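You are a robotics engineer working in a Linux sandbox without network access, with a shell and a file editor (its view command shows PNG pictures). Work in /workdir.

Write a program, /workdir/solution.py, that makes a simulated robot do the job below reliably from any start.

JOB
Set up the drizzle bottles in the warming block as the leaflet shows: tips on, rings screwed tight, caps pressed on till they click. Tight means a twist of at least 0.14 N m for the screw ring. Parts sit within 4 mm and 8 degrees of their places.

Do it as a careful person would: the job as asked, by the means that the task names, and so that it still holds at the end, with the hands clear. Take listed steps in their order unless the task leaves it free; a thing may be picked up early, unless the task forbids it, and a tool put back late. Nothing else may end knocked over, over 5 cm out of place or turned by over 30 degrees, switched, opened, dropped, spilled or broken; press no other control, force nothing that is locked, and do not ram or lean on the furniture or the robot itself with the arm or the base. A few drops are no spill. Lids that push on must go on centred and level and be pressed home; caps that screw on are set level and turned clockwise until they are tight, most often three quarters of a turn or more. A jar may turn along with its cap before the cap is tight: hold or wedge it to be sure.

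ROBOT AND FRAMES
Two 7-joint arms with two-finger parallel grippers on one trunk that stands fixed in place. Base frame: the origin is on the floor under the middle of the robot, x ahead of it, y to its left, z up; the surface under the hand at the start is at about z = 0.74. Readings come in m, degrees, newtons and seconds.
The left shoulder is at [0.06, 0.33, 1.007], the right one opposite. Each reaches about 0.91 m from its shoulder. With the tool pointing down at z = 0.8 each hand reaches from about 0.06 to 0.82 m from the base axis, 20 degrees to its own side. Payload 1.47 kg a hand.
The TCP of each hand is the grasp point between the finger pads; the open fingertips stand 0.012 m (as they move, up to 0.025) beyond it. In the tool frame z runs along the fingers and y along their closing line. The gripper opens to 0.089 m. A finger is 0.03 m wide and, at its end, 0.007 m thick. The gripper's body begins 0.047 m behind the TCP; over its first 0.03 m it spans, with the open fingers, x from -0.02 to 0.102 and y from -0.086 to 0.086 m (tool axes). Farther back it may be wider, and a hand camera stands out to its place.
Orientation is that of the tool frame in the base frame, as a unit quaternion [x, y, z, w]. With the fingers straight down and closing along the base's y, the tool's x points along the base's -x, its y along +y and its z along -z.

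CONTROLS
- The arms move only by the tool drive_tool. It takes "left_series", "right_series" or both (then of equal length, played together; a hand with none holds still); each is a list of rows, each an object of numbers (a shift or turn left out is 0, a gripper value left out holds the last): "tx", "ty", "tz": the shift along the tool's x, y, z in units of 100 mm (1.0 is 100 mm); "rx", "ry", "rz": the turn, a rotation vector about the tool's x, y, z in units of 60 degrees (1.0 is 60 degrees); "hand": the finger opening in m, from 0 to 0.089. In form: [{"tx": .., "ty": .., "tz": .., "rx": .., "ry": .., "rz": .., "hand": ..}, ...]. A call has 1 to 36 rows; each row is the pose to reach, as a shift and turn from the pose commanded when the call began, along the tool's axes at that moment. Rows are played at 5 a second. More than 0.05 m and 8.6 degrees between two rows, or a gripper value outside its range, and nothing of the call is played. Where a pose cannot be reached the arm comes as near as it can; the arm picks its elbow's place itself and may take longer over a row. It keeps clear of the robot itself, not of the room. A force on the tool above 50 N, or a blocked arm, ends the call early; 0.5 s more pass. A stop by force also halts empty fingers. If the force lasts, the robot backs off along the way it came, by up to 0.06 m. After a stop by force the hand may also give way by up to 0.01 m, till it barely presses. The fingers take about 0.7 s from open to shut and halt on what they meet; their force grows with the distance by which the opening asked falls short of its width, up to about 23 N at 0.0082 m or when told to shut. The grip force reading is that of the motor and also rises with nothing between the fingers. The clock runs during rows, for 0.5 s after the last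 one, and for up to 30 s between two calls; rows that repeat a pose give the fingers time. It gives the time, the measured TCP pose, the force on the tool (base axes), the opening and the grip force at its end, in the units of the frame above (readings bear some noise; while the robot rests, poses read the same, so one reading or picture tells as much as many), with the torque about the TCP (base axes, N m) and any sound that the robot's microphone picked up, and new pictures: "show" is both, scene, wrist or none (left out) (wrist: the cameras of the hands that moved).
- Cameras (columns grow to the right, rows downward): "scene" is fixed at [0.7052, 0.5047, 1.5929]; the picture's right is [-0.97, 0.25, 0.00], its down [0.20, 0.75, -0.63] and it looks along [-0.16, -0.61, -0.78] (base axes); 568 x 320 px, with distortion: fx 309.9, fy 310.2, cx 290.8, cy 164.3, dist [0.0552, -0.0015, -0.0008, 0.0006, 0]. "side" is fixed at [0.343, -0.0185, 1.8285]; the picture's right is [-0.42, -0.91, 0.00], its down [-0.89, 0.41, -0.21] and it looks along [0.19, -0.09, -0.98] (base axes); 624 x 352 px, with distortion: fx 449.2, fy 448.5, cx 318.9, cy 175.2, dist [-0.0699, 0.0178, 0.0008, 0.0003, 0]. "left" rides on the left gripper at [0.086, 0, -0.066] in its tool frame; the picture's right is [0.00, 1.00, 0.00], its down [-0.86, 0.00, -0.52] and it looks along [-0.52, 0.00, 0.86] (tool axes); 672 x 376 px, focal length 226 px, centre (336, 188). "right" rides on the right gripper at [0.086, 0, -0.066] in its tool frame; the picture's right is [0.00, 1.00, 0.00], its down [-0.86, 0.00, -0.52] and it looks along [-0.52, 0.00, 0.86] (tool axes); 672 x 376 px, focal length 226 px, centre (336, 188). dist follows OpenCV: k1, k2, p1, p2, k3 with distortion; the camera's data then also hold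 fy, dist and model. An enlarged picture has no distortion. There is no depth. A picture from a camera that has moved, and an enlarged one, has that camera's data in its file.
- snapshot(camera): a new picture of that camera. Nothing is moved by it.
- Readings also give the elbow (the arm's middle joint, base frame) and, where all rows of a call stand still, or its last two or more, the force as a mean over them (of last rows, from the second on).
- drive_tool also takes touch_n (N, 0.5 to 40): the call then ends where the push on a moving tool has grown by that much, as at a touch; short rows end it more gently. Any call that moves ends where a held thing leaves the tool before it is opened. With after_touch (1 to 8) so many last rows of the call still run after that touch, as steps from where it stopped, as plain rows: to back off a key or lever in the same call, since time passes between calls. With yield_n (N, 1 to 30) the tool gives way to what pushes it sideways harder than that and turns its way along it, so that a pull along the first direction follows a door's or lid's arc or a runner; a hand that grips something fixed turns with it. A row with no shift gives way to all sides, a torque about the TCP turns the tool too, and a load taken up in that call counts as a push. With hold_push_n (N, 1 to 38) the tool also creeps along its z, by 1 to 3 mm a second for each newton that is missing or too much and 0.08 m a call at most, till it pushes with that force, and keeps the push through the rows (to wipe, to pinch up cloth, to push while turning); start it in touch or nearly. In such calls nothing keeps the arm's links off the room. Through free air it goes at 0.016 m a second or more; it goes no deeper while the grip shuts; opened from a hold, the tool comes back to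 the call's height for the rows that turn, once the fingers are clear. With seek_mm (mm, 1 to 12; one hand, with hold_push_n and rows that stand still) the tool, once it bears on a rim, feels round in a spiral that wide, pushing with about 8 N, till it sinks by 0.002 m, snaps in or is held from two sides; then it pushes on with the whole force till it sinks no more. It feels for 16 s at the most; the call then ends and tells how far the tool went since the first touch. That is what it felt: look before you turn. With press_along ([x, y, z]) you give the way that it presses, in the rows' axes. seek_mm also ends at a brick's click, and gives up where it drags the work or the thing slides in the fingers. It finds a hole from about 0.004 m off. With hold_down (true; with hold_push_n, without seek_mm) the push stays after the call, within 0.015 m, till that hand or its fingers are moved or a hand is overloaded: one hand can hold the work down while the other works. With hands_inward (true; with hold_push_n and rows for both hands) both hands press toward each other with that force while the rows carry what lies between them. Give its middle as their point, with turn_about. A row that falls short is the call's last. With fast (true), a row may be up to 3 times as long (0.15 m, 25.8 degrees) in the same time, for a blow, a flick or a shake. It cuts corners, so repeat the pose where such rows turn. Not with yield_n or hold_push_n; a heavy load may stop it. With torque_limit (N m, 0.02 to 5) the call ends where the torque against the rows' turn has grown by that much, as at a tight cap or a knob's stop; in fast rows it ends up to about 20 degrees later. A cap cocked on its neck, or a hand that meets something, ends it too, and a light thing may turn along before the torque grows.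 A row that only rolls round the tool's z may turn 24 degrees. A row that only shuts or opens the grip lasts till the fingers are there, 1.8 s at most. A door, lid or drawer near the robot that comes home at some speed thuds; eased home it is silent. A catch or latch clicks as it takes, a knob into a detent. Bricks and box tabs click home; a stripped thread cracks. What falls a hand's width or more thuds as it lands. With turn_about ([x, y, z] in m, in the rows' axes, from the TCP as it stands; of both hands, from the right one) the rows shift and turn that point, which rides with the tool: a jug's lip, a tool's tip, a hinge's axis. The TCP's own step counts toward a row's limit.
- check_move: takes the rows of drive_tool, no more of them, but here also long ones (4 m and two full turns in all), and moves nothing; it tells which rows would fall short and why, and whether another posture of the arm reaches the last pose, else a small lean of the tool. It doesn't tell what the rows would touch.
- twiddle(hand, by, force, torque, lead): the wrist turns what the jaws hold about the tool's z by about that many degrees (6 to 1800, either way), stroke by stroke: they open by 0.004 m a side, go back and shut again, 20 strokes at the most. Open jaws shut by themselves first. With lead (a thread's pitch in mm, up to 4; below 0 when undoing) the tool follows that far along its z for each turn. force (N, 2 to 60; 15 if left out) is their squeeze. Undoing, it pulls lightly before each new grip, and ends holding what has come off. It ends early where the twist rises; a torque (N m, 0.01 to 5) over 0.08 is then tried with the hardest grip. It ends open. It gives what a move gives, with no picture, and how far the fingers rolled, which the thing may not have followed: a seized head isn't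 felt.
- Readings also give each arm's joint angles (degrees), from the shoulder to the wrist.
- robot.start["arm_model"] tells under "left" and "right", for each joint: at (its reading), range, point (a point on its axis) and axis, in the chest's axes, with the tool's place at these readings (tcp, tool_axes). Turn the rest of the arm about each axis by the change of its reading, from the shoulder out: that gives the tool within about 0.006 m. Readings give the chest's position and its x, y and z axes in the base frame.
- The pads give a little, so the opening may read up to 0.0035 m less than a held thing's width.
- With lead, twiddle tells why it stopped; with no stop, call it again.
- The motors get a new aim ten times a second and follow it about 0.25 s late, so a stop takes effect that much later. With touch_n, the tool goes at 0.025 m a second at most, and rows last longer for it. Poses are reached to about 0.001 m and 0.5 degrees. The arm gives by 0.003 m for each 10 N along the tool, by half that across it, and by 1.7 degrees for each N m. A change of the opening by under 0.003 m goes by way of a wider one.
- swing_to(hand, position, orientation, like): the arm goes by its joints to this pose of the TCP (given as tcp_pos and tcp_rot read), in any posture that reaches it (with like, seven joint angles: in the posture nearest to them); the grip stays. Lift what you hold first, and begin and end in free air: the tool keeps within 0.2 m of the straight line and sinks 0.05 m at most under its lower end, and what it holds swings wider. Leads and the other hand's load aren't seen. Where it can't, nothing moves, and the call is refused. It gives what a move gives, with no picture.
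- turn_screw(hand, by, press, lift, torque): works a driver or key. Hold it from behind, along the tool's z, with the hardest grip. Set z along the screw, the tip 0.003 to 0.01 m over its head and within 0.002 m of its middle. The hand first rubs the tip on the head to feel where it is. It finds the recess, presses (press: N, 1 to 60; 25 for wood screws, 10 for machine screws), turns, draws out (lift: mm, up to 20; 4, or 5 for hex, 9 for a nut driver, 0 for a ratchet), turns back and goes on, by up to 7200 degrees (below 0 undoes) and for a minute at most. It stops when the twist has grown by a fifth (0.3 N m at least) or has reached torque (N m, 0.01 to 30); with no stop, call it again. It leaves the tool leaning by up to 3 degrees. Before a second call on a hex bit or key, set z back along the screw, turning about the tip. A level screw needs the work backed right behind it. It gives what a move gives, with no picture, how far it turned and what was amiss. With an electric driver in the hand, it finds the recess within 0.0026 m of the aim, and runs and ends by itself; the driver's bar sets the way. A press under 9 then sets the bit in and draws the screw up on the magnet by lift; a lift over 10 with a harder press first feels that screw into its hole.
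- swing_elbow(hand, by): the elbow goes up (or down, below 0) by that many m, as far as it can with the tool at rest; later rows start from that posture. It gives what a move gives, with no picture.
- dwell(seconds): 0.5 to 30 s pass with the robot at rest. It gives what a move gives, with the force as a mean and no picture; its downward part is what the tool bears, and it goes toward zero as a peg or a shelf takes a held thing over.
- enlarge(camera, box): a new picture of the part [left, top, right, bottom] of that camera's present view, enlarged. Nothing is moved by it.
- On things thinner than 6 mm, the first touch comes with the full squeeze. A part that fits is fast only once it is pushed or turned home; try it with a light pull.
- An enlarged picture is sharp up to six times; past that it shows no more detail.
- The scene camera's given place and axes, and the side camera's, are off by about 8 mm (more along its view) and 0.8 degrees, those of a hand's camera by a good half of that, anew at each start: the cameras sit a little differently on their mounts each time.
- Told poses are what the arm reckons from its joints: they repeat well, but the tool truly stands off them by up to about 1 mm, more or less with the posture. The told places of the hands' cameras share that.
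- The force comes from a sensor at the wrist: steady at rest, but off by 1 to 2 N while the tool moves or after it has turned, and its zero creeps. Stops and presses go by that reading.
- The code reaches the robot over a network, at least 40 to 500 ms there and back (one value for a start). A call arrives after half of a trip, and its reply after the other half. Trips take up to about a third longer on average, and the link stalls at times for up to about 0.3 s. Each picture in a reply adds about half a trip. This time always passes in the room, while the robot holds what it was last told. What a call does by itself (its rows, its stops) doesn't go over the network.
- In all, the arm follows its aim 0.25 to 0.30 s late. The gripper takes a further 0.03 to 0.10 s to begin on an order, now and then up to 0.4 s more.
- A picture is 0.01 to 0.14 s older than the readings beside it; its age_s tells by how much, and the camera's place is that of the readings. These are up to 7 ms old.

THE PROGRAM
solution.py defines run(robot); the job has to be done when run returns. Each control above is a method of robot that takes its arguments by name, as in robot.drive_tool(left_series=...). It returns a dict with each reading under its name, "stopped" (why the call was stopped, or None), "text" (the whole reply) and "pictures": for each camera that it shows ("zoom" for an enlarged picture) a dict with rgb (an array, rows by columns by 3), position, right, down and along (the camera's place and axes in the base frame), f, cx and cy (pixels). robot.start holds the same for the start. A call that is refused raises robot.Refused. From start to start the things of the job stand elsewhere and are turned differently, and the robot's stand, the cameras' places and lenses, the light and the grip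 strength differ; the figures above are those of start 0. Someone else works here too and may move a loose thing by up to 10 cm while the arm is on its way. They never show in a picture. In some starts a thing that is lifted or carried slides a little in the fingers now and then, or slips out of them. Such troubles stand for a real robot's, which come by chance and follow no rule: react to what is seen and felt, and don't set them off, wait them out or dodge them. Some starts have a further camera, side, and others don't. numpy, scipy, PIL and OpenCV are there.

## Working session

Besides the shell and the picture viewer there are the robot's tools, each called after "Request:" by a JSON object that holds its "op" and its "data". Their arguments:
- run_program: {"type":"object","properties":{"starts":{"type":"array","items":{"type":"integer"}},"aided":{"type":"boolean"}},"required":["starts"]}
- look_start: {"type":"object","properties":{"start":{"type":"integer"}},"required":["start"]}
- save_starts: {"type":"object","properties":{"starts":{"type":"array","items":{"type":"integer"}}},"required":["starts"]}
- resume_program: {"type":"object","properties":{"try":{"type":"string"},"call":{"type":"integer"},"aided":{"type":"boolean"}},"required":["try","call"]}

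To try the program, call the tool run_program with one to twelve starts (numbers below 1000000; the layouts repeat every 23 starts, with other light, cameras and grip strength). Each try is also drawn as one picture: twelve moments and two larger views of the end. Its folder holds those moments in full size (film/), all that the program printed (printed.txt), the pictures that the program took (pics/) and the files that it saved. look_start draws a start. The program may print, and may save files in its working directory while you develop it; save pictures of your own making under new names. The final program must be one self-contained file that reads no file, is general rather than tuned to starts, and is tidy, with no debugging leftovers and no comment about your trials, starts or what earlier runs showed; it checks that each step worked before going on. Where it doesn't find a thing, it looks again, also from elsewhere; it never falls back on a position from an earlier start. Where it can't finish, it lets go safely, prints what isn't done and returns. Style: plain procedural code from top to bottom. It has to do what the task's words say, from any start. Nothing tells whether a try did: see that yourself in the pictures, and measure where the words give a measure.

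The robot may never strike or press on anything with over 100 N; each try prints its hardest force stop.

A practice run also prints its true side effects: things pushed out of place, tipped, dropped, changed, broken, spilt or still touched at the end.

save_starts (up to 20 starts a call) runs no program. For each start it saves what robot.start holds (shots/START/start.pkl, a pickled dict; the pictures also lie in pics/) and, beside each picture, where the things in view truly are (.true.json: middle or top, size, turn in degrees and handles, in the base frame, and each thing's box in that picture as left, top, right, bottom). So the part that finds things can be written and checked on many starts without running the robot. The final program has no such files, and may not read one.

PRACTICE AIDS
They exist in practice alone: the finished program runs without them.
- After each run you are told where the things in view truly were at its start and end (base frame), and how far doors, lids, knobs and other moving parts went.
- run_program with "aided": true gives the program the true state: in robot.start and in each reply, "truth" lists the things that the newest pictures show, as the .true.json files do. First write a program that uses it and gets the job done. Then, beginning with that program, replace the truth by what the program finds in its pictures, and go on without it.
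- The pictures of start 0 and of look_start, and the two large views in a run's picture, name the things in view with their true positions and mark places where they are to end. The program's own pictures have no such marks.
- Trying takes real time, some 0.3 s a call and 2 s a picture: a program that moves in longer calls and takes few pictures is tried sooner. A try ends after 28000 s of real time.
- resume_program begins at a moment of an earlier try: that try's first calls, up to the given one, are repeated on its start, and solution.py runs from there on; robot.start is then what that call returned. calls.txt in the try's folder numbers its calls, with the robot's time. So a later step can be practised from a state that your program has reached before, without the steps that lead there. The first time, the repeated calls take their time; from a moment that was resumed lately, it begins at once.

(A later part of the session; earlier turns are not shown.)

```bash
cd /workdir/dev; cat src/p10_base.py src/p30_motion.py
```

```text
"""Sets up the drizzle bottles in the warming block: bottles, tips, screw rings, caps."""
import functools
import itertools

import cv2
import numpy as np
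from scipy.ndimage import maximum_filter
from scipy.spatial.transform import Rotation

# ---------------------------------------------------------------------------------------------
# Measures (m) of the set and of the robot
# ---------------------------------------------------------------------------------------------
HANDS = ("right", "left")
SIDE = {"left": 1, "right": -1}
UP = np.array([0.0, 0.0, 1.0])
TABLE_Z = 0.74
BOARD_SIZE = np.array([0.30, 0.74, 0.012])
BOARD_AHEAD = 0.06
# The wall on the right: how far it is from the board's middle, and the least room it leaves the robot.
WALL_ASIDE, LEAST_ROOM = 0.66, 0.52
BLOCK_SIZE = np.array([0.080, 0.236, 0.056])
WELLS = range(3)
WELL_PITCH, WELL_MOUTH, WELL_DEPTH = 0.076, 0.049, 0.042

# Outlines of the round parts as (radius, height over the foot), from the foot up.
PROFILE = {
    "bottle": [(0.021, 0.082), (0.0193, 0.0885), (0.013, 0.0945), (0.0128, 0.113), (0.0088, 0.113),
               (0.0088, 0.117), (0.0071, 0.120)],
    "tip": [(0.0125, 0.0), (0.0125, 0.0015), (0.0104, 0.0015), (0.0104, 0.015), (0.005, 0.032),
            (0.003, 0.032), (0.003, 0.0387), (0.002, 0.040)],
    "ring": [(0.01805, 0.0), (0.01805, 0.019), (0.0169, 0.020)],
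    "cap": [(0.00695, 0.0), (0.0069, 0.0158), (0.0055, 0.018)],
}
# Circles on them that show as edges even inside the silhouette.
CREASES = {
    "bottle": [(0.0071, 0.120), (0.0128, 0.113)],
    "tip": [(0.0125, 0.0015), (0.01045, 0.0015), (0.005, 0.032), (0.002, 0.040), (0.0096, 0.0)],
    "ring": [(0.0109, 0.020), (0.0169, 0.020), (0.01805, 0.0), (0.0149, 0.0)],
    "cap": [(0.00695, 0.0), (0.0038, 0.0), (0.0055, 0.018)],
}
HEIGHT = {"bottle": 0.120, "tip": 0.040, "ring": 0.020, "cap": 0.018}
RADIUS = {"bottle": 0.022, "tip": 0.0125, "ring": 0.018, "cap": 0.007}
BODY_HEIGHT, BODY_ROUNDING = 0.082, 0.005
BODY_CORE = np.array([RADIUS["bottle"], RADIUS["bottle"], BODY_HEIGHT / 2]) - BODY_ROUNDING
WIDTH = {"bottle": 0.044, "tip": 0.0208, "ring": 0.036, "cap": 0.014}
REST_TILTS = {"bottle": (0, 90), "tip": (0, 107), "ring": (0, 90, 180), "cap": (0, 90, 180)}

# The parts in the leaflet's order, with the height of each one's foot over the bottle's foot.
SEAT = {"bottle": 0.0, "tip": 0.113, "ring": 0.098, "cap": 0.145}
THREAD_START, THREAD_PITCH = 0.107, 0.002
# The height of the TCP over the foot of a part gripped from above, and the twist (N m) that a ring is given.
TOP_GRIP, TIGHT = 0.031, 0.2
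MOST_STEPS, MOST_SETBACKS, MOST_TRIES = 150, 9, 4

CAMERA_ON_TOOL = np.array([[0.0, -0.856, -0.517, 0.086], [1.0, 0.0, 0.0, 0.0], [0.0, -0.517, 0.856, -0.066],
                           [0.0, 0.0, 0.0, 1.0]])
WIDE_OPEN = 0.089
# An arm's links as balls: (last joint that moves it, joint it's measured from, along, outward, radius).
ARM_SHAPE = [(1, 2, -0.1, 0.0, 0.055), (3, 3, 0.0, 0.0, 0.055), (3, 3, 0.0, 0.095, 0.052),
             (3, 4, -0.255, 0.085, 0.052), (3, 4, -0.25, 0.02, 0.052), (3, 4, -0.17, 0.0, 0.05),
             (4, 4, -0.085, 0.055, 0.04), (4, 4, 0.0, 0.055, 0.045), (5, 4, 0.0, -0.01, 0.05)]

# All that is known of the robot and the room during one run.
world = {}


# ---------------------------------------------------------------------------------------------
# Geometry
# ---------------------------------------------------------------------------------------------
def length(v):
    return np.linalg.norm(v, axis=-1)


def unit(v):
    v = np.asarray(v, float)
    return v / np.maximum(length(v), 1e-12)[..., None]


def dot(a, b):
    return np.sum(a * b, axis=-1)


def apply(rot, v):
    return np.einsum("...ij,...j->...i", rot, v)


def turn(axis, degrees):
    """Rotation matrices about unit axes; axes and angles broadcast."""
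    cross = np.cross(np.eye(3), np.asarray(axis, float)[..., None, :])
    angle = np.radians(degrees)[..., None, None]
    return np.eye(3) + np.sin(angle) * cross + (1 - np.cos(angle)) * (cross @ cross)


def angle_about(axis, a, b):
    """The turn about axis, in degrees, that brings a toward b."""
    return np.degrees(np.arctan2(dot(axis, np.cross(a, b)), dot(a, b) - dot(a, axis) * dot(b, axis)))


def angle_between(a, b):
    return np.degrees(np.arccos(np.clip(dot(unit(a), unit(b)), -1, 1)))


def wrap(degrees, period=360.0):
    return (degrees + period / 2) % period - period / 2


def frame(rot=np.eye(3), at=(0.0, 0.0, 0.0)):
    """4 x 4 poses from rotations and places."""
    rot, at = np.asarray(rot, float), np.asarray(at, float)
    pose = np.zeros(np.broadcast_shapes(rot.shape[:-2], at.shape[:-1]) + (4, 4))
    pose[..., :3, :3], pose[..., :3, 3], pose[..., 3, 3] = rot, at, 1.0
    return pose


def inverse(pose):
    back = np.swapaxes(pose[..., :3, :3], -1, -2)
    return frame(back, -apply(back, pose[..., :3, 3]))


def place(pose, points):
    """Points (n x 3) of a pose's own frame in the outer frame."""
    return np.asarray(points) @ np.swapaxes(pose[..., :3, :3], -1, -2) + pose[..., None, :3, 3]


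def shifted(pose, by):
    return frame(pose[..., :3, :3], pose[..., :3, 3] + by)


def backed_off(pose, by):
    return shifted(pose, -by * pose[..., :3, 2])


def alike(a, b, within):
    """Whether poses point and are rolled nearly the same and lie within a distance of each other."""
    return ((np.sum(a[..., :3, :3] * b[..., :3, :3], (-1, -2)) > 2.85)
            & (length(a[..., :3, 3] - b[..., :3, 3]) < within))


def tool_axes(heading, lean):
    """Fingers down, the camera on the side of heading; the fingers lean that way by lean degrees."""
    return turn(UP, heading) @ turn([0, 1, 0], -np.asarray(lean, float)) @ np.diag([1.0, -1.0, -1.0])


# ---------------------------------------------------------------------------------------------
# Arm kinematics
# ---------------------------------------------------------------------------------------------
def load_arms(start):
    chest = frame(np.array(start["chest axes"]).T, start["chest position"])
    world["arms"] = {}
    for hand in HANDS:
        model = start["arm_model"][hand]
        axes = Rotation.from_matrix(np.array(model["tool_axes"]).T).as_matrix()
        world["arms"][hand] = dict(
            at=np.array(model["at"]), range=np.array(model["range"]), point=place(chest, model["point"]),
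            axis=unit(model["axis"]) @ chest[:3, :3].T, tool=chest @ frame(axes, model["tcp"]))


def joint_motion(arm, joint, change):
    rot = turn(arm["axis"][joint], change)
    return frame(rot, arm["point"][joint] - rot @ arm["point"][joint])


def forward(hand, joints):
    """The tool's pose and the middles of the arm's balls for joint angles."""
    arm = world["arms"][hand]
    motions = (joint_motion(arm, k, joints[..., k] - arm["at"][k]) for k in range(7))
    links = list(itertools.accumulate(motions, np.matmul))
    axes = SIDE[hand] * arm["axis"]
    middles = [place(links[link], [arm["point"][joint] - along * axes[joint] + out * axes[link | 1]])
               for link, joint, along, out, _ in ARM_SHAPE]
    return links[6] @ arm["tool"], np.concatenate(middles, -2)


def solve_turn(axis, a, b, value):
    """Both turns of a about axis after which its dot product with b is value (NaN where none)."""
    along = dot(a, axis) * dot(b, axis)
    size = np.hypot(dot(a, b) - along, dot(axis, np.cross(a, b)))
    with np.errstate(invalid="ignore", divide="ignore"):
        spread = np.degrees(np.arccos((value - along) / size))
    return angle_about(axis, a, b) + np.stack([spread, -spread])


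def wall_y():
    return world["board"][1, 3] - WALL_ASIDE if "board" in world else -LEAST_ROOM


def postures(hand, poses, near=None):
    """For each tool pose the handiest joint angles and how awkward they are (inf: out of reach).

    With near, the way from those joint angles counts too."""
    arm = world["arms"][hand]
    axis, shoulder, elbow, wrist = arm["axis"], arm["point"][0], arm["point"][3], arm["point"][4]
    roll = np.arange(-160.0, 161.0, 5.0) - arm["at"][6]
    six = (poses @ inverse(arm["tool"]))[:, None] @ joint_motion(arm, 6, -roll)
    reach = place(six, [wrist])[..., 0, :] - shoulder
    bends = solve_turn(axis[3], wrist - elbow, shoulder - elbow,
                       (length(wrist - elbow) ** 2 + length(shoulder - elbow) ** 2 - length(reach) ** 2) / 2)
    bend = np.where(wrap(bends[0] + arm["at"][3]) > wrap(bends[1] + arm["at"][3]), bends[0], bends[1])
    bent = turn(axis[3], bend)
    own_reach = apply(bent, wrist - elbow) + elbow - shoulder
    aim = turn(unit(np.cross(own_reach, reach)), angle_between(own_reach, reach))
    hinge = apply(six[..., :3, :3], axis[5])
    swivel = solve_turn(unit(reach), apply(aim @ bent, axis[4]), hinge, axis[4] @ axis[5])
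    upper = turn(unit(reach), swivel) @ aim
    rest = np.swapaxes(upper @ bent, -1, -2) @ six[..., :3, :3]
    fifth = angle_about(axis[4], axis[5], apply(rest, axis[5]))
    sixth = angle_about(axis[5], axis[4], apply(turn(axis[4], -fifth) @ rest, axis[4]))
    upper_axis = apply(upper, axis[2])
    second = solve_turn(axis[1], axis[2], axis[0], upper_axis @ axis[0])
    first = angle_about(axis[0], apply(turn(axis[1], second), axis[2]), upper_axis)
    third = angle_about(axis[2], axis[1], apply(turn(axis[1], -second) @ turn(axis[0], -first) @ upper, axis[1]))
    joints = wrap(np.stack(np.broadcast_arrays(first, second, third, bend, fifth, sixth, roll), -1) + arm["at"])
    slack = np.minimum(joints - arm["range"][:, 0], arm["range"][:, 1] - joints)
    elbow_at = apply(upper, elbow - shoulder)
    hoist = dot(unit(np.cross(np.cross(reach, elbow_at), reach)), unit(np.cross(np.cross(reach, UP), reach)))
    off_wall = (shoulder + elbow_at + 0.095 * SIDE[hand] * apply(upper, axis[3]))[..., 1] - 0.052 - wall_y()
    cost = (3.0 * (1 - hoist) + np.sum(np.clip(1 - slack / 50.0, 0, 1) ** 2, -1) * 2.0
            + np.clip(2 - off_wall / 0.03, 0, None) ** 2 + np.clip((length(reach) - 0.59) / 0.04, 0, None) ** 2
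            + np.clip(np.abs(joints[..., 4]) / 30 - 2.5, 0, None)
            + 0.3 * np.sum((joints[..., [0, 2, 4]] / 120.0) ** 2, -1))
    if near is not None:
        cost = cost + np.sum(((joints - np.reshape(near, (-1, 1, 7))) / 40.0) ** 2, -1)
    fits = (slack.min(-1) > 10) & (length(reach) < 0.640) & (hoist > 0.2) & (np.abs(joints[..., 4]) < 120)
    cost = np.moveaxis(np.where(fits & np.isfinite(cost), cost, np.inf), 2, 0).reshape(len(poses), -1)
    joints = np.moveaxis(joints, 2, 0).reshape(len(poses), -1, 7)
    best = np.arange(len(poses)), cost.argmin(1)
    return np.nan_to_num(joints[best]), cost[best]


# ---------------------------------------------------------------------------------------------
# Keeping clear of things
# ---------------------------------------------------------------------------------------------
def fingertip(opening):
    """How far the fingertips stand beyond the TCP."""
    return np.interp(opening, [0.0, 0.02, 0.036, 0.05, 0.07, WIDE_OPEN], [0.025, 0.0253, 0.0246, 0.023, 0.0187, 0.012])


def finger_balls(opening):
    """The fingers as balls (x, y, z, radius) in the tool frame; the first eight are their ends."""
    end, pad = fingertip(opening), opening / 2
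    rows = [(0.002, 0.002, (-0.0135, -0.0045, 0.0045, 0.0135))]
    rows += [(back, 0.0038, (-0.012, -0.004, 0.004, 0.012)) for back in (0.0038, 0.011)]
    rows += [(back, 0.007, (-0.009, 0.0, 0.009)) for back in (0.018, 0.028, 0.038, 0.048)]
    return np.array([(x, side * (pad + radius), end - back, radius)
                     for back, radius, across in rows for x in across for side in (-1, 1)])


def body_balls(opening, margin=0.004):
    """The gripper behind its fingers as balls (x, y, z, radius) in the tool frame, with a margin."""
    end, pad = fingertip(opening), opening / 2
    balls = []
    for side in (-1, 1):
        balls += [(0, side * (pad + out), end - back, 0.012 + margin)
                  for out, back in ((0.018, 0.055), (0.030, 0.064), (0.042, 0.068))]
        balls += [(0, side * 0.026, z, 0.028 + margin) for z in (-0.074, -0.10, -0.13)]
        balls += [(x, side * y, -0.056, 0.01 + margin) for x in (-0.016, 0.016) for y in (0.012, 0.038)]
        balls += [(-0.044, side * 0.009, z, 0.015 + margin) for z in (-0.093, -0.11)]
    balls += [(0.092, 0, -0.076, 0.023 + margin), (0.055, 0, -0.108, 0.012 + margin)]
    balls += [(0, 0, z, radius + margin) for z, radius in ((-0.16, 0.04), (-0.2, 0.046), (-0.245, 0.052))]
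    return np.array(balls)


def part_balls(kind):
    """A part as balls in its own frame."""
    radius = RADIUS[kind]
    if kind == "bottle":
        return np.array([(0, 0, z, r) for z, r in ((0.022, radius), (0.06, radius), (0.106, 0.014))])
    return np.array([(0, 0, HEIGHT[kind] / 2, max(radius, HEIGHT[kind] / 2))])


def part_boxes(part):
    """A part as boxes (pose, half sizes)."""
    kind, radius = part["kind"], RADIUS[part["kind"]]
    layers = {"bottle": [(radius, 0.0, 0.088), (0.013, 0.088, 0.120)],
              "tip": [(0.0115, 0.0, 0.02), (0.007, 0.02, 0.04)]}.get(kind, [(radius * 0.93, 0.0, HEIGHT[kind])])
    return [(part["pose"] @ frame(at=[0, 0, (low + high) / 2]), [r, r, (high - low) / 2]) for r, low, high in layers]


def block_box():
    return world["block"] @ frame(at=[0, 0, -BLOCK_SIZE[2] / 2]), BLOCK_SIZE / 2


def block_walls():
    """The walls round the block's wells as boxes."""
    (middle, (x, y, z)), mouth = block_box(), WELL_MOUTH / 2
    return ([(middle @ frame(at=[side * (x + mouth) / 2, 0, 0]), [(x - mouth) / 2, y, z]) for side in (-1, 1)]
            + [(middle @ frame(at=[0, k * WELL_PITCH / 2, 0]), [x, WELL_PITCH / 2 - mouth, z]) for k in (-3, -1, 1, 3)])


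def floor_boxes():
    return [(frame(at=[0.8, 0, TABLE_Z - 0.1]), [1.0, 1.5, 0.1]), (world["board"], BOARD_SIZE / 2)]


def thing_boxes(without=()):
    """The block and the parts as boxes."""
    return boxes_of([part for part in world["parts"] if not any(part is other for other in without)])


def obstacles(without=()):
    """All there is to keep clear of, with zones for the leaflet, the side wall and an unsurveyed table."""
    boxes = [(frame(at=[0.5, wall_y() - 0.2, 1.0]), [1.0, 0.2, 1.0])]
    if not world["surveyed"]:
        boxes.append((frame(at=[0.8, 0, TABLE_Z]), [1.0, 1.5, 0.14]))
    if "board" in world:
        boxes.append((world["board"] @ frame(turn([0, 1, 0], 18), [0.335, 0, 0.11]), [0.075, 0.45, 0.17]))
        boxes += floor_boxes() + thing_boxes(without)
    return boxes


def rest_pose(hand):
    """Where a hand waits: the left one off to its side, the right one short of the wall."""
    heading, x, y = {"left": (55.0, 0.25, 0.60), "right": (0.0, 0.28, -0.38)}[hand]
    return frame(tool_axes(heading, 0.0), [x, y, TABLE_Z + 0.36])


@functools.cache
def robot_boxes(hand):
    """Both arms' feet, and the other arm where it waits while this hand works."""
    other = next(other for other in HANDS if other != hand)
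    tool, middles = forward(other, postures(other, rest_pose(other)[None])[0][0])
    feet = [(frame(at=world["arms"][each]["point"][0] - 0.12 * UP), [half, half, half + 0.1])
            for each, half in ((hand, 0.06), (other, 0.11))]
    return feet + [(tool @ frame(at=[0, 0, -0.14]), [0.11, 0.11, 0.18])] + [
        (frame(at=middle), [ball[-1] + 0.025] * 3) for middle, ball in zip(middles, ARM_SHAPE)]


def least_gap(points, radii, boxes):
    """For each set of balls, the least gap between them and the boxes."""
    least = np.full(points.shape[:-2], np.inf)
    for pose, half in boxes:
        beyond = np.abs((points - pose[:3, 3]) @ pose[:3, :3]) - half
        gap = length(np.maximum(beyond, 0)) + np.minimum(beyond.max(-1), 0) - radii
        least = np.minimum(least, gap.min(-1))
    return least


def clearance(poses, balls, boxes):
    return least_gap(place(poses, balls[:, :3]), balls[:, 3], boxes)


def arm_clearance(hand, joints, boxes):
    return least_gap(forward(hand, joints)[1], np.array(ARM_SHAPE)[:, -1], boxes)


# ---------------------------------------------------------------------------------------------
# Moving
# ---------------------------------------------------------------------------------------------
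def note(reply):
    world["reading"] = reply
    return reply


def tool_pose(hand):
    reading = world["reading"]
    return frame(Rotation.from_quat(reading[hand + "_tcp_rot"]).as_matrix(), reading[hand + "_tcp_pos"])


def opening_of(hand):
    return world["reading"][hand + "_opening"]


def holds(hand, kind):
    return -0.0035 < opening_of(hand) - WIDTH[kind] < 0.002


def is_empty(hand):
    """Whether the shut fingers have nothing between them."""
    return opening_of(hand) < 0.003


def joints_of(hand):
    return np.array(world["reading"][hand + "_joint angles"], float)


def drive(robot, hand, rows, **options):
    return note(robot.drive_tool(**{hand + "_series": rows}, **options))


def glide(robot, hand, target, step=0.015, **options):
    """Moves the tool straight to target."""
    change = inverse(tool_pose(hand)) @ target
    twist = Rotation.from_matrix(change[:3, :3]).as_rotvec(degrees=True)
    count = min(35, 1 + int(max(length(change[:3, 3]) / step, length(twist) / 5.0)))
    whole = np.r_[change[:3, 3] * 10, twist / 60]
    rows = [dict(zip(("tx", "ty", "tz", "rx", "ry", "rz"), (whole * (k + 1) / count).tolist())) for k in range(count)]
    return drive(robot, hand, rows, **options)


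def move(robot, hand, target):
    """Moves the tool straight to target through what should be free air."""
    stopped = glide(robot, hand, target)["stopped"]
    if stopped and ("left the tool" in stopped or length(target[:3, 3] - tool_pose(hand)[:3, 3]) > 0.003):
        raise RuntimeError(f"the {hand} arm stopped on its way: {stopped}")


def set_opening(robot, hand, opening):
    drive(robot, hand, [{"hand": float(min(opening, WIDE_OPEN))}] * 2)


def swing(robot, hand, joints, pose):
    """Moves the tool to pose by the joints or, if the robot won't, in straight pieces. Returns whether it got there."""
    try:
        reply = note(robot.swing_to(hand=hand, position=pose[:3, 3].tolist(), like=joints.tolist(),
                                    orientation=Rotation.from_matrix(pose[:3, :3]).as_quat().tolist()))
    except robot.Refused:
        for via in forward(hand, np.linspace(joints_of(hand), joints, 4)[1:-1])[0]:
            move(robot, hand, via)
        reply = glide(robot, hand, pose)
    if reply["stopped"]:
        raise RuntimeError(f"the {hand} arm stopped on its way: {reply['stopped']}")
    return alike(pose, tool_pose(hand), 0.02)


def carried_balls(hand):
    """The gripper and what it holds."""
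    balls = [finger_balls(opening_of(hand)), body_balls(opening_of(hand))]
    held = world["held"].get(hand)
    if held is not None:
        load = part_balls(held["kind"])
        balls.append(np.c_[place(held["grip"], load[:, :3]), load[:, 3]])
    return np.vstack(balls)


def raised(hand, pose, near, height):
    """Joint angles for the tool at a height over pose, drawn toward the shoulder as far as the reach demands."""
    inward = unit((world["arms"][hand]["point"][0] - pose[:3, 3]) * [1, 1, 0])
    rise = max(0.0, TABLE_Z + height - pose[2, 3])
    pulls = np.array([0.0, 0.04, 0.08, 0.13, 0.2])
    joints, cost = postures(hand, shifted(pose, rise * UP + pulls[:, None] * inward), near)
    return [joints[np.argmin(cost + 5 * pulls)]] if np.isfinite(cost.min()) else []


def ways_between(hand, start, target, joints):
    """Lists of postures to pass through on the way to target, the shortest and lowest first."""
    yield []
    middle = list(postures(hand, frame(tool_axes(0.0, 0.0), [0.42, SIDE[hand] * 0.2, TABLE_Z + 0.36])[None])[0])
    for height in (0.25, 0.33, 0.42):
        first, last = raised(hand, tool_pose(hand), start, height), raised(hand, target, joints, height)
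        yield from (first, last, first + last)
    yield first + middle + last


def way_faults(hand, stops):
    """How deep a way by the joints runs into things, and how much it lacks of a good distance from them."""
    path = np.vstack([a + np.linspace(0, 1, 30)[:, None] * (b - a) for a, b in zip(stops, stops[1:])])
    (poses, middles), balls, things = forward(hand, path), carried_balls(hand), obstacles()
    points = np.concatenate([place(poses, balls[:, :3]), middles], 1)
    radii = np.r_[balls[:, 3], np.array(ARM_SHAPE)[:, -1]]
    gaps = np.array([least_gap(points, radii, [box]) for box in things + robot_boxes(hand)])
    gaps[len(things):] += 0.02
    wanted = np.min([np.minimum(gaps[:, [end]], 0.012) + 0.2 * length(poses[:, :3, 3] - poses[end, :3, 3])
                     for end in (0, -1)], 0)
    depth = np.max(np.minimum(gaps[:, [0, -1]].min(1), 0) - gaps.min(1))
    return max(0.0, depth - 0.002), max(0.0, np.max(np.minimum(wanted, 0.04) - gaps) - 0.003)


def clear_way(hand, target, near):
    """The postures along a way to target that is clear of the known things, or None."""
    (joints,), (cost,) = postures(hand, target[None], near)
    start, best, least = joints_of(hand), None, np.inf
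    for vias in ways_between(hand, start, target, joints) if np.isfinite(cost) else []:
        depth, lack = way_faults(hand, [start] + vias + [joints])
        if depth == 0 and lack < least:
            best, least = [start] + vias + [joints], lack
        if least == 0:
            break
    return best


def travel(robot, hand, target, near=None):
    """Takes the tool through free air to target, by the joints."""
    stops, legs = clear_way(hand, target, near) or [], []
    for a, b in zip(stops, stops[1:]):
        count = 1 + int(np.max(np.abs(b - a) / [45, 45, 45, 45, 90, 60, 200]))
        legs += [a + (b - a) * (k + 1) / count for k in range(count)]
    for k, leg in enumerate(legs):
        if not swing(robot, hand, leg, target if k == len(legs) - 1 else forward(hand, leg)[0]):
            break
    if not alike(target, tool_pose(hand), 0.02):
        world["failed"].append((hand, target))
        raise RuntimeError(f"the {hand} arm didn't get to a pose")


def rest(robot, hands=HANDS):
    """Takes these hands out of the way."""
    for hand in hands:
        if not alike(tool_pose(hand), rest_pose(hand), 0.02):
            travel(robot, hand, rest_pose(hand))


def make_room(robot, hand):
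    rest(robot, [other for other in HANDS if other != hand])
```

```bash
cd /workdir/dev; cat src/p40_plan.py src/p45_look.py
```

```text
# ---------------------------------------------------------------------------------------------
# Choosing a hand and a grip that suit both where a part lies and where it is to go
# ---------------------------------------------------------------------------------------------
APPROACH = 0.085
FAIR_COST = 9.0
# The opening for gripping a part across its axis, and for pinching it any way round.
OPEN_FOR = {"bottle": 0.062, "tip": 0.037, "ring": 0.048, "cap": 0.026}
PINCH_OPEN = {"bottle": 0.08, "tip": 0.058, "ring": 0.054, "cap": 0.034}
# The stretch of each part's axis to grip, and how much of it makes a firm hold.
GRIP_ZONE = {"bottle": (0.046, 0.080, 0.020), "tip": (0.003, 0.015, 0.008),
             "ring": (0.002, 0.019, 0.010), "cap": (0.002, 0.016, 0.009)}
# What the fingers must leave free of a part and of its seat: (half width, from, to) along its axis.
KEEP_FREE = {"bottle": [(0.04, 0.03, 0.046)], "tip": [(0.0075, -0.016, 0.0015), (0.022, -0.035, -0.022)],
             "ring": [(0.022, -0.03, -0.006)], "cap": [(0.006, -0.025, -0.004), (0.018, -0.04, -0.025)]}
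# How far above its seat a part leaves the seat in view, and how far above it it may first touch something.
HOVER = {"bottle": 0.08, "tip": 0.045, "ring": 0.075, "cap": 0.04}
ENTRY = {"bottle": WELL_DEPTH, "tip": 0.007, "ring": 0.016, "cap": 0.008}


@functools.cache
def grips_for(kind, seating):
    """For each lean of the tool against a part's axis, the tool's poses in the part's frame that hold it, with costs.

    For seating, the fingers must also leave room for what the part goes on."""
    low, high, firm = GRIP_ZONE[kind]
    end, grips = fingertip(WIDTH[kind]), []
    across, depth = (a.ravel() for a in np.meshgrid(np.arange(-16, 17) * 0.0015, np.arange(-0.004, 0.024, 0.001)))
    axis = np.linspace(low, high, 16)[:, None] * UP
    free = np.array([[x, 0, z] for half, a, b in KEEP_FREE[kind]
                     for x in np.linspace(-half, half, 9) for z in np.linspace(a, b, 4)])
    free = free if seating else free[free[:, 2] > 0]
    for lean in [*range(-170, 101, 10), 107, *range(120, 181, 10)]:
        rot = tool_axes(0.0, lean)
        tools = frame(rot, UP * (low + high) / 2 - np.c_[across, 0 * across, end - depth] @ rot.T)
        on_axis, on_free = place(inverse(tools), axis), place(inverse(tools), free)
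        within = np.min([0.0145 - np.abs(on_axis[..., 0]), end - on_axis[..., 2], on_axis[..., 2] + 0.008], 0)
        hold = np.clip(within / 0.005, 0, 1).mean(1) * (high - low) / firm
        overlap = np.minimum(0.0155 - np.abs(on_free[..., 0]), end - on_free[..., 2]).max(1, initial=-1.0)
        good = ((hold > 0.55) & (overlap < -0.0022)
                & (clearance(tools, body_balls(WIDTH[kind]), part_boxes(dict(kind=kind, pose=frame()))) > 0))
        cost = 6 * (1 - np.minimum(hold, 1)) + 40 * np.abs(across) + abs(lean) / 40
        cost += 1.5 * (kind == "ring" and lean != 0)
        if good.any():
            grips.append((tools[good], cost[good]))
    return grips


def fingertip_gap(poses, kind, opening, boxes):
    return clearance(poses, np.vstack([finger_balls(WIDTH[kind])[:8], finger_balls(opening)[:8]]), boxes)


def crowding(poses, kind, opening, without):
    """The cost of how near the open gripper comes to things when it goes in to poses (inf: too near)."""
    way = np.stack([backed_off(poses, back) for back in (0.0, 0.02, 0.05, APPROACH)])
    fingers = np.vstack([finger_balls(WIDTH[kind]), finger_balls(opening)])
    gap = np.minimum(clearance(way, fingers, thing_boxes(without)),
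                     clearance(way, body_balls(opening), obstacles(without)) / 2).min(0)
    grounded = clearance(way, fingers, floor_boxes()).min(0) < 0.0012
    return np.where((gap < 0.0015) | grounded, np.inf, 5 * np.clip(1 - gap / 0.012, 0, 1) ** 2)


def reaching(hand, poses, cost, ends):
    """Adds to the cost of tool poses how awkward they and the poses ends(poses) are for the arm. Also gives joints.

    Poses like those that have failed before cost more."""
    joints = np.zeros((len(poses), 7))
    cost = cost + 3.0 * sum(alike(poses, failed, 0.1) for by, failed in world["failed"] if by == hand)
    for end in [None] + ends:
        open_ = np.flatnonzero(np.isfinite(cost))
        if not len(open_):
            break
        if end is None:
            joints[open_], awkward = postures(hand, poses[open_])
            gap = arm_clearance(hand, joints[open_], obstacles() + robot_boxes(hand))
            cost[open_] += awkward + np.where(gap < 0.004, np.inf, 3 * np.clip(1 - gap / 0.03, 0, 1))
        else:
            there, awkward = postures(hand, end(poses[open_]), joints[open_])
            gap = np.minimum(arm_clearance(hand, there, robot_boxes(hand)),
                             clearance(end(poses[open_]), body_balls(WIDE_OPEN), robot_boxes(hand)))
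            cost[open_] += 0.3 * awkward + np.where(gap < 0, np.inf, 2 * np.clip(1 - gap / 0.06, 0, 1))
    return joints, cost


def best_picks(part, frames, tools, costs, opening):
    """For each hand the best way to take a part with the tool at one of tools in one of frames."""
    poses = frames[:, None] @ tools
    gap = fingertip_gap(poses, part["kind"], opening, floor_boxes())
    cost = np.where(gap > 0.0018, costs + np.clip((0.005 - gap) / 0.003, 0, 1), np.inf)
    best = cost.argmin(1)
    poses, cost = poses[np.arange(len(best)), best], cost.min(1)
    cost += crowding(poses, part["kind"], opening, [part]) + angle_between(poses[:, :3, 2], -UP) / 40
    ends = [lambda pose: backed_off(pose, APPROACH), lambda pose: shifted(pose, 0.05 * UP)]
    for hand in HANDS:
        joints, total = reaching(hand, poses, cost, ends)
        total -= 1.5 * alike(poses, tool_pose(hand), 0.22)
        k = total.argmin()
        if np.isfinite(total[k]):
            yield dict(part=part, hand=hand, pick=poses[k], pick_joints=joints[k], tool=tools[best[k]],
                       opening=opening, cost=total[k])


def pick_options(part, lay_at=None):
    """Ways to take a part up, the best first. With lay_at it must be possible to lay it down so tilted."""
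    kind, options = part["kind"], []
    spun = part["pose"] @ frame(turn(UP, np.arange(0, 360, 90 if kind == "bottle" else 15)))
    for tools, costs in grips_for(kind, lay_at is None):
        if lay_at is not None:
            laid = resting_poses(kind, lay_at, [[0.0, 0.0, TABLE_Z]], [0.0])[:, None] @ tools
            costs = np.where(fingertip_gap(laid, kind, OPEN_FOR[kind], floor_boxes()[:1]).max(0) > 0.002, costs, np.inf)
        downward = (spun @ tools[0])[:, 2, 2] < -0.33
        if downward.any():
            options += best_picks(part, spun[downward], tools, costs, OPEN_FOR[kind])
    return sorted(options, key=lambda option: option["cost"])


def pinch_options(part):
    """Ways to pinch a part wherever the fingers meet it, the best first; such a hold only serves to move it."""
    kind, opening, options = part["kind"], PINCH_OPEN[part["kind"]], []
    across, depth = (a.ravel() for a in np.meshgrid([-0.011, -0.007, 0.0, 0.007, 0.011], [0.002, 0.005, 0.01]))
    tools = frame(at=np.c_[across, 0 * across, depth - fingertip(WIDTH[kind])])
    gripper, circle = np.vstack([finger_balls(opening), body_balls(opening)]), np.arange(0, 360, 30)
    for lean in (0, 15, 30, 45):
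        rots = tool_axes(circle, lean)[:, None] @ turn(UP, circle)
        frames = frame(rots.reshape(-1, 3, 3), centre_of(part))
        costs = np.where(clearance(frames[:, None] @ tools, gripper, part_boxes(part)) > 0.002,
                         5 - 200 * np.minimum(depth, 0.0145 - np.abs(across)), np.inf)
        options += best_picks(part, frames, tools, costs, opening)
    return sorted((dict(option, tool=inverse(part["pose"]) @ option["pick"]) for option in options),
                  key=lambda option: option["cost"])


def place_option(hand, kind, tool, targets, rise, without):
    """The best of some poses for a part that is held with the tool at tool in its frame."""
    poses = targets @ tool
    cost = np.where(poses[:, 2, 2] < 0.35, 0.0, np.inf)
    cost[np.isfinite(cost)] = crowding(poses[np.isfinite(cost)], kind, OPEN_FOR[kind], without)
    joints, cost = reaching(hand, poses, cost, [lambda p: shifted(p, rise * UP), lambda p: backed_off(p, rise)])
    k = cost.argmin()
    return dict(target=targets[k], put=poses[k], put_joints=joints[k], cost=cost[k])


def best_plan(picks, places):
    """The cheapest pair of a way to pick and one of places(pick), or None."""
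    best = None
    for pick in picks:
        if best is not None and pick["cost"] > best["cost"]:
            break
        for put in places(pick):
            if pick["cost"] + put["cost"] < (np.inf if best is None else best["cost"]):
                best = {**pick, **put, "cost": pick["cost"] + put["cost"]}
    return best


def stack_in(well):
    """The parts at a well, from the bottle up."""
    return [part for kind in SEAT for part in world["parts"] if part["well"] == well and part["kind"] == kind]


def well_floor(well):
    return world["block"] @ frame(at=[0, (well - 1) * WELL_PITCH, -WELL_DEPTH])


def seat_pose(kind, well):
    """Where a part is to be let go in a well or on the bottle there."""
    if kind == "bottle":
        return well_floor(well)
    foot = place(stack_in(well)[0]["pose"], [UP * (THREAD_START if kind == "ring" else SEAT[kind])])[0]
    return frame(world["block"][:3, :3], foot)


def seat_option(hand, part, tool, well, rise=None):
    kind = part["kind"]
    targets = seat_pose(kind, well) @ frame(turn(UP, np.arange(0, 360, 90 if kind == "bottle" else 15)))
    return dict(place_option(hand, kind, tool, targets, rise or HOVER[kind], [part] + stack_in(well)), well=well)


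def resting_poses(kind, tilt, spots, yaws):
    """Poses of a part so tilted with its middle over spots and its lowest point just over them, either side up."""
    rots = np.array([turn(UP, yaw) @ turn([0, 1, 0], tilt) @ turn(UP, spin) for yaw in yaws for spin in (0, 180)])
    poses = frame(rots, -rots[:, :, 2] * HEIGHT[kind] / 2)
    poses = shifted(poses, (0.001 - lowest(kind, poses))[:, None] * UP)
    return shifted(poses, np.array(spots)[:, None]).reshape(-1, 4, 4)


def free_spots(part):
    """Some flat, roomy places on the board or the table within easy reach."""
    board, room = (world["board"], BOARD_SIZE / 2), HEIGHT[part["kind"]] / 2 + 0.02
    spots = np.array(list(itertools.product(np.arange(0.38, 0.72, 0.02), np.arange(-0.36, 0.37, 0.02), [TABLE_Z])))
    on_board = inside(board, spots, -room)
    spots = (spots + on_board[:, None] * BOARD_SIZE[2] * UP)[on_board | ~inside(board, spots, room)]
    gap = clearance(frame(at=spots + 0.01 * UP), np.zeros((1, 4)), thing_boxes([part])) - room
    cost = length(spots[:, :2] - [0.52, 0.0]) - 4 * np.minimum(gap, 0.08)
    cost[(gap < 0) | inside(block_box(), spots, 0.08)] = np.inf
    chosen = []
    for _ in range(5):
        chosen.append(spots[cost.argmin()])
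        cost[length(spots - chosen[-1]) < 0.08] += 1.0
    return chosen


def lay_option(hand, part, tool, tilt):
    targets = resting_poses(part["kind"], tilt, free_spots(part), np.arange(0, 360 if tilt else 180, 30))
    return dict(place_option(hand, part["kind"], tool, targets, 0.04, [part]), well=None)


def plan_seating(part, wells):
    """A plan that takes a part straight to one of these wells, or None."""
    return best_plan(pick_options(part),
                     lambda pick: [seat_option(pick["hand"], part, pick["tool"], well) for well in wells])


def plan_laying(picks, tilt):
    """A plan that takes a part in one of these ways and lays it down so tilted, or None."""
    return best_plan(picks[:12], lambda pick: [lay_option(pick["hand"], pick["part"], pick["tool"], tilt)])


def first_fair(plans):
    """The first of these plans whose cost is fair, else the cheapest, or None."""
    best = None
    for plan in filter(None, plans):
        best = plan if best is None or plan["cost"] < best["cost"] else best
        if best["cost"] < FAIR_COST:
            break
    return best


def relay_plans(part):
    """Plans that lay a part down again where and how it is easier to take, the most useful first."""
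    tilt = tilt_of(part["pose"])
    same = min(REST_TILTS[part["kind"]], key=lambda rest: abs(rest - tilt))
    for lay_at in (105, 125) if tilt > 135 else sorted({0, same}):
        yield plan_laying(pick_options(part, lay_at), lay_at)
    yield plan_laying(pinch_options(part), same)


def gets_boxed_in(part):
    """Whether a part stands so near the block that it would be hard to take with the bottles set up."""
    if not inside(block_box(), [centre_of(part)], 0.1)[0]:
        return False
    parts = world["parts"]
    world["parts"] = [dict(kind=kind, pose=shifted(well_floor(well), SEAT[kind] * UP))
                      for kind in SEAT for well in WELLS]
    options = pick_options(part)
    world["parts"] = parts
    return not options or options[0]["cost"] > FAIR_COST - 2


# ---------------------------------------------------------------------------------------------
# Looking
# ---------------------------------------------------------------------------------------------
# The share of its outline that must lie on edges for a seated part to count as there.
SEATED_SHARE = {"bottle": 0.2, "tip": 0.2, "ring": 0.16, "cap": 0.27}


def look(robot, hand, point, radius):
    """A view of what lies within radius of a point, enlarged."""
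    tool, focal, size = tool_pose(hand), *world["lens"][hand]
    seen = place(inverse(tool @ CAMERA_ON_TOOL @ world["mount"][hand]), [point])[0]
    half = size / 2 * np.clip(focal * radius / seen[2] / (size[1] / 2), 1 / 6, 1)
    middle = np.clip(size / 2 + focal * seen[:2] / seen[2], half, size - half)
    reply = robot.enlarge(camera=hand, box=[round(edge) for edge in np.r_[middle - half, middle + half]])
    return make_view(reply["pictures"]["zoom"], hand, tool, opening_of(hand))


def held_boxes(hand, tool):
    part = world["held"].get(hand)
    return [] if part is None else part_boxes(dict(part, pose=tool @ part["grip"]))


def within_reach(hand, pose, pivot):
    """The pose, tilted about pivot toward the shoulder as far as it takes to reach it with ease, or None."""
    tilts = np.arange(0.0, 50.0, 5.0)
    across = unit(np.cross(pivot - world["arms"][hand]["point"][0], UP))
    poses = frame(turn(across, tilts), pivot) @ shifted(pose, -pivot)
    cost = postures(hand, poses)[1] + tilts / 5
    cost[clearance(poses, carried_balls(hand), obstacles() + robot_boxes(hand)) < 0.01] = np.inf
    return poses[cost.argmin()] if np.isfinite(cost.min()) else None


def look_from(robot, hand, point, heading, lean, distance, radius):
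    """Takes the camera to that distance from a point and looks at it. Returns the view in a list, if there is one."""
    rot = tool_axes(heading, lean)
    sight = CAMERA_ON_TOOL[:3, :3] @ unit([0.0, -0.28, 1.0])
    pose = within_reach(hand, frame(rot, point - rot @ (distance * sight + CAMERA_ON_TOOL[:3, 3])), point)
    if pose is None:
        return []
    travel(robot, hand, pose)
    return [look(robot, hand, point, radius)]


def around(point, reach):
    """A point and its six neighbours."""
    return point + reach * np.vstack([np.zeros(3), np.eye(3), -np.eye(3)])


def look_twice(robot, hand, point, radius, boxes, probes=None):
    """Two views of a point from the best places beside the tool's present one; boxes are what may hide it.

    With probes, the hand goes farther to get those points in view."""
    start, balls, things = tool_pose(hand), carried_balls(hand), obstacles()
    shifts = np.array([[0, 0, 0], [0, 0.035, 0], [0, -0.035, 0], [0, 0.02, -0.015], [0, -0.02, -0.015],
                       [0.035, 0, -0.005], [-0.035, 0, -0.005]])
    if probes is None:
        probes = around(point, 0.25 * radius)
    else:
        shifts = np.vstack([shifts, 2.5 * shifts[1:], [[0, 0, -0.08], [0.06, 0, -0.06], [-0.06, 0, -0.06]]])
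    poses, (focal, size) = start @ frame(at=shifts), world["lens"][hand]
    eyes, seen = (poses @ CAMERA_ON_TOOL)[:, :3, 3], place(inverse(poses @ CAMERA_ON_TOOL), probes)
    missed = (np.abs(seen[..., :2]) * focal > seen[..., 2:] * size / 2).any(-1)
    missed |= [hidden(probes, eye, finger_boxes(pose, opening_of(hand)) + held_boxes(hand, pose) + boxes)
               for pose, eye in zip(poses, eyes)]
    awkward = (postures(hand, poses, joints_of(hand))[1] > 12) & shifts.any(1)
    cost = np.where(awkward, np.inf, 4 * missed.mean(1) + 2 * length(shifts))
    pairs = cost + cost[:, None] - np.minimum(angle_between(eyes - point, (eyes - point)[:, None]), 22) / 15
    least = min(0.008, clearance(start, balls, things) - 0.0005)
    for pair in zip(*np.unravel_index(np.argsort(pairs, None), pairs.shape)):
        stops = shifts[[0, *pair, 0]]
        if clearance(start @ frame(at=np.linspace(stops[:-1], stops[1:], 8)), balls, things).min() >= least:
            break
    views = []
    for k in pair:
        move(robot, hand, poses[k])
        views.append(dict(look(robot, hand, point, radius), blinds=held_boxes(hand, tool_pose(hand))))
    return views


def forget(part):
    world["parts"] = [other for other in world["parts"] if other is not part]


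def set_block(block):
    """Notes the block's pose; what stands in it goes along."""
    for part in world["parts"]:
        if part["well"] is not None:
            part["pose"] = block @ inverse(world["block"]) @ part["pose"]
    world["block"] = block
    world.setdefault("board", block @ frame(at=[BOARD_AHEAD, 0, -BLOCK_SIZE[2] - BOARD_SIZE[2] / 2]))


def block_is_there(view):
    return fit_block([view], world["block"], [0.005, 0.005, 0.001, 1.0], thing_boxes()[1:]) is not None


def find_block(robot, hand):
    """Finds the block and, by it, how the hand's camera sits on its mount. Returns the views taken."""
    for x, y in ((0.6, 0.05), (0.68, 0.15), (0.52, -0.08)):
        views = look_from(robot, hand, np.array([x, SIDE[hand] * y, TABLE_Z]), 0.0, 17.0, 0.44, 0.23)
        if world["block"] is not None and (not views or block_is_there(views[0])):
            block = world["block"]
        else:
            block = spot_block(views[0]) if views else None
        if block is None:
            continue
        if hand not in world["calibrated"]:
            world["block"] = block
            toward = angle_about(UP, np.eye(3)[0], block[:3, 3] - world["arms"][hand]["point"][0])
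            point = block[:3, 3] + [0, 0.03 * SIDE[hand], 0]
            for heading, lean in ((115, 0), (0, 0), (0, 45), (-115, 0)):
                views += look_from(robot, hand, point, toward + heading, lean, 0.26, 0.135)
            block = calibrate(hand, views, block)
        if block is not None:
            world["calibrated"].add(hand)
            set_block(block)
            return views
    raise RuntimeError("the warming block wasn't found")


def survey(robot):
    """Looks the table over from above with both hand cameras and lists the loose parts anew."""
    world.update(surveyed=False, parts=[part for part in world["parts"] if part["well"] is not None])
    views, again = [], world["labels"] is not None
    ahead, aside = world["dice"].uniform(-0.05, 0.05, 2) * again
    for hand in HANDS:
        make_room(robot, hand)
        set_opening(robot, hand, WIDE_OPEN)
        views += find_block(robot, hand)
        far, middle = world["block"][0, 3] + 0.09, world["board"][1, 3]
        for x, y in ((far, 0.06), (far, 0.36), (0.43, 0.36), (0.43, 0.06)):
            point = np.array([x + ahead, middle + SIDE[hand] * (y + aside), TABLE_Z])
            views += look_from(robot, hand, point, 0.0, 17.0, 0.44, 0.23)
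    world["parts"] = find_parts(views, world["parts"], fallen=again)
    world["labels"] = world["labels"] or read_labels(views, thing_boxes()[1:])
    world["surveyed"] = world["labels"] is not None


def look_closely(robot, hand, part):
    """Measures a loose part anew from where the hand is poised to take it."""
    kind, boxes = part["kind"], thing_boxes([part])
    views = look_twice(robot, hand, centre_of(part), HEIGHT[kind] / 2 + 0.03, boxes)
    fits = scan(views, kind, place(part["pose"], [anchor_of(kind)])[0], 0.02, boxes)
    fits += [fit_perched(views, kind, part["pose"], boxes)] if part["floor"] is None else []
    fits.sort(key=lambda fit: -fit["share"])
    fit = measured(views, polish(views, fits[:2], boxes), boxes) if fits else None
    if fit is None or (length(centre_of(fit) - centre_of(part)) > 0.035 and fit["share"] < 0.42):
        world["mirages"].append((kind, centre_of(part)))
        world["surveyed"] = False
        raise RuntimeError(f"a {kind} isn't where it was seen")
    same = (length(centre_of(fit) - centre_of(part)) < 0.01
            and angle_between(fit["pose"][:3, 2], part["pose"][:3, 2]) < 30)
    part.update(pose=fit["pose"], floor=fit["floor"], tints=fit["tints"] + (part["tints"] if same else []))


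def fit_near(views, layers, pose, pivot, spread, boxes):
    """The best of several fits of stacked parts that start from around a pose."""
    return best_of([fit_stack(views, layers, shifted(pose, start), pivot, spread,
                              [0.001, 0.0007, 0.0005, 0.0003, 0.0002], boxes) for start in around(0.0, spread[:3])])


def other_boxes(well):
    return thing_boxes(stack_in(well))


def tip_shows(views, tip):
    """Whether the cone and nozzle of a tip stand on their bottle."""
    _, share = fit_edges(views, outline_of({"tip": 0.0}, above=0.015),
                         lambda x, view: inverse(camera_of(view)) @ shifted(tip["pose"], x),
                         [0.002, 0.002, 0.002], [0.0015, 0.001, 0.0005, 0.0003, 0.0002], other_boxes(tip["well"]))
    return share > 0.2


def find_well(robot, hand, well):
    """Measures the block from where the hand hovers over a well. Returns whether it is there."""
    mouth, edges = well_floor(well)[:3, 3] + WELL_DEPTH * UP, place(world["block"], block_outline(None, None)[0][::6])
    views = look_twice(robot, hand, mouth, 0.09, thing_boxes()[1:], edges[length(edges - mouth) < 0.13])
    block = fit_block(views, world["block"], [0.004, 0.004, 0.001, 1.0], thing_boxes()[1:])
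    if block is not None:
        set_block(block)
    return block is not None


def find_stack(robot, hand, well):
    """Measures what stands in a well from where the hand hovers over it. Returns whether all of it is there."""
    stack = stack_in(well)
    top = max(HEIGHT["bottle"], SEAT[stack[-1]["kind"]] + HEIGHT[stack[-1]["kind"]] / 2)
    point = place(stack[0]["pose"], [top * UP])[0]
    views = look_twice(robot, hand, point, 0.04, other_boxes(well), around(point, [0.01, 0.01, 0.018]))
    fit = fit_near(views, {part["kind"]: SEAT[part["kind"]] for part in stack}, stack[0]["pose"], top,
                   [0.002, 0.002, 0.001, 1, 1, 3], other_boxes(well))
    if fit["share"] < 0.2:
        return False
    for part in stack:
        part["pose"] = shifted(fit["pose"], SEAT[part["kind"]] * fit["pose"][:3, 2])
    return len(stack) == 1 or tip_shows(views, stack[1])


def find_grip(robot, hand):
    """Measures how the held part sits in the fingers, also if it has slid between them."""
    part, tool = world["held"][hand], tool_pose(hand)
    kind, part["pose"] = part["kind"], tool @ part["grip"]
    if not holds(hand, kind):
        raise RuntimeError(f"a {kind} has slipped in the fingers")
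    views = [look(robot, hand, centre_of(part), HEIGHT[kind] / 2 + 0.02)]
    pivot, spread = sum(GRIP_ZONE[kind][:2]) / 2, [0.0012, 0.0012, 0.003, 2, 2, 1]
    fit = fit_near(views, {kind: 0.0}, part["pose"], pivot, spread, [])
    if fit["share"] < 0.45:
        slides = np.linspace(-1, 1, 7) * min(HEIGHT[kind] / 2, 0.036)
        slid = best_of([fit_stack(views, {kind: 0.0}, shifted(part["pose"], tool[:3, :3] @ [x, 0, z]), pivot,
                                  [0.005, 0.005, 0.005, 3, 3, 1], [0.003, 0.002, 0.001, 0.0005], [])
                        for x, z in itertools.product(slides, slides)])
        fit = best_of([fit, fit_near(views, {kind: 0.0}, slid["pose"], pivot, spread, [])])
    if fit["share"] > 0.2:
        part["grip"] = inverse(tool) @ fit["pose"]


def inspect(robot, hand, part):
    """Measures a seated part. Returns how far it stands over its noted place, or None if it's gone.

    A tip that stands proud counts as loose; one that is gone from under a ring is struck off."""
    kind, boxes, anchor = part["kind"], other_boxes(part["well"]), anchor_of(part["kind"])
    views = look_twice(robot, hand, place(part["pose"], [anchor])[0], 0.04, boxes)
    fit = fit_near(views, {kind: 0.0}, part["pose"], anchor[2], [0.002, 0.002, 0.004, 3, 3, 3], boxes)
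    if fit["share"] < SEATED_SHARE[kind] or (kind == "tip" and not tip_shows(views, dict(part, pose=fit["pose"]))):
        return None
    offset = place(fit["pose"], [anchor])[0] - place(part["pose"], [anchor])[0]
    part["pose"] = shifted(part["pose"], offset * [1, 1, 0])
    if kind == "tip" and offset[2] > 0.004:
        part["fast"] = False
    for tip in (other for other in stack_in(part["well"]) if kind == "ring" and other["kind"] == "tip"):
        tip["pose"][:2, 3] = part["pose"][:2, 3]
        if not tip_shows(views, tip):
            forget(tip)
            part["fast"] = world["surveyed"] = False
    return offset[2]
```

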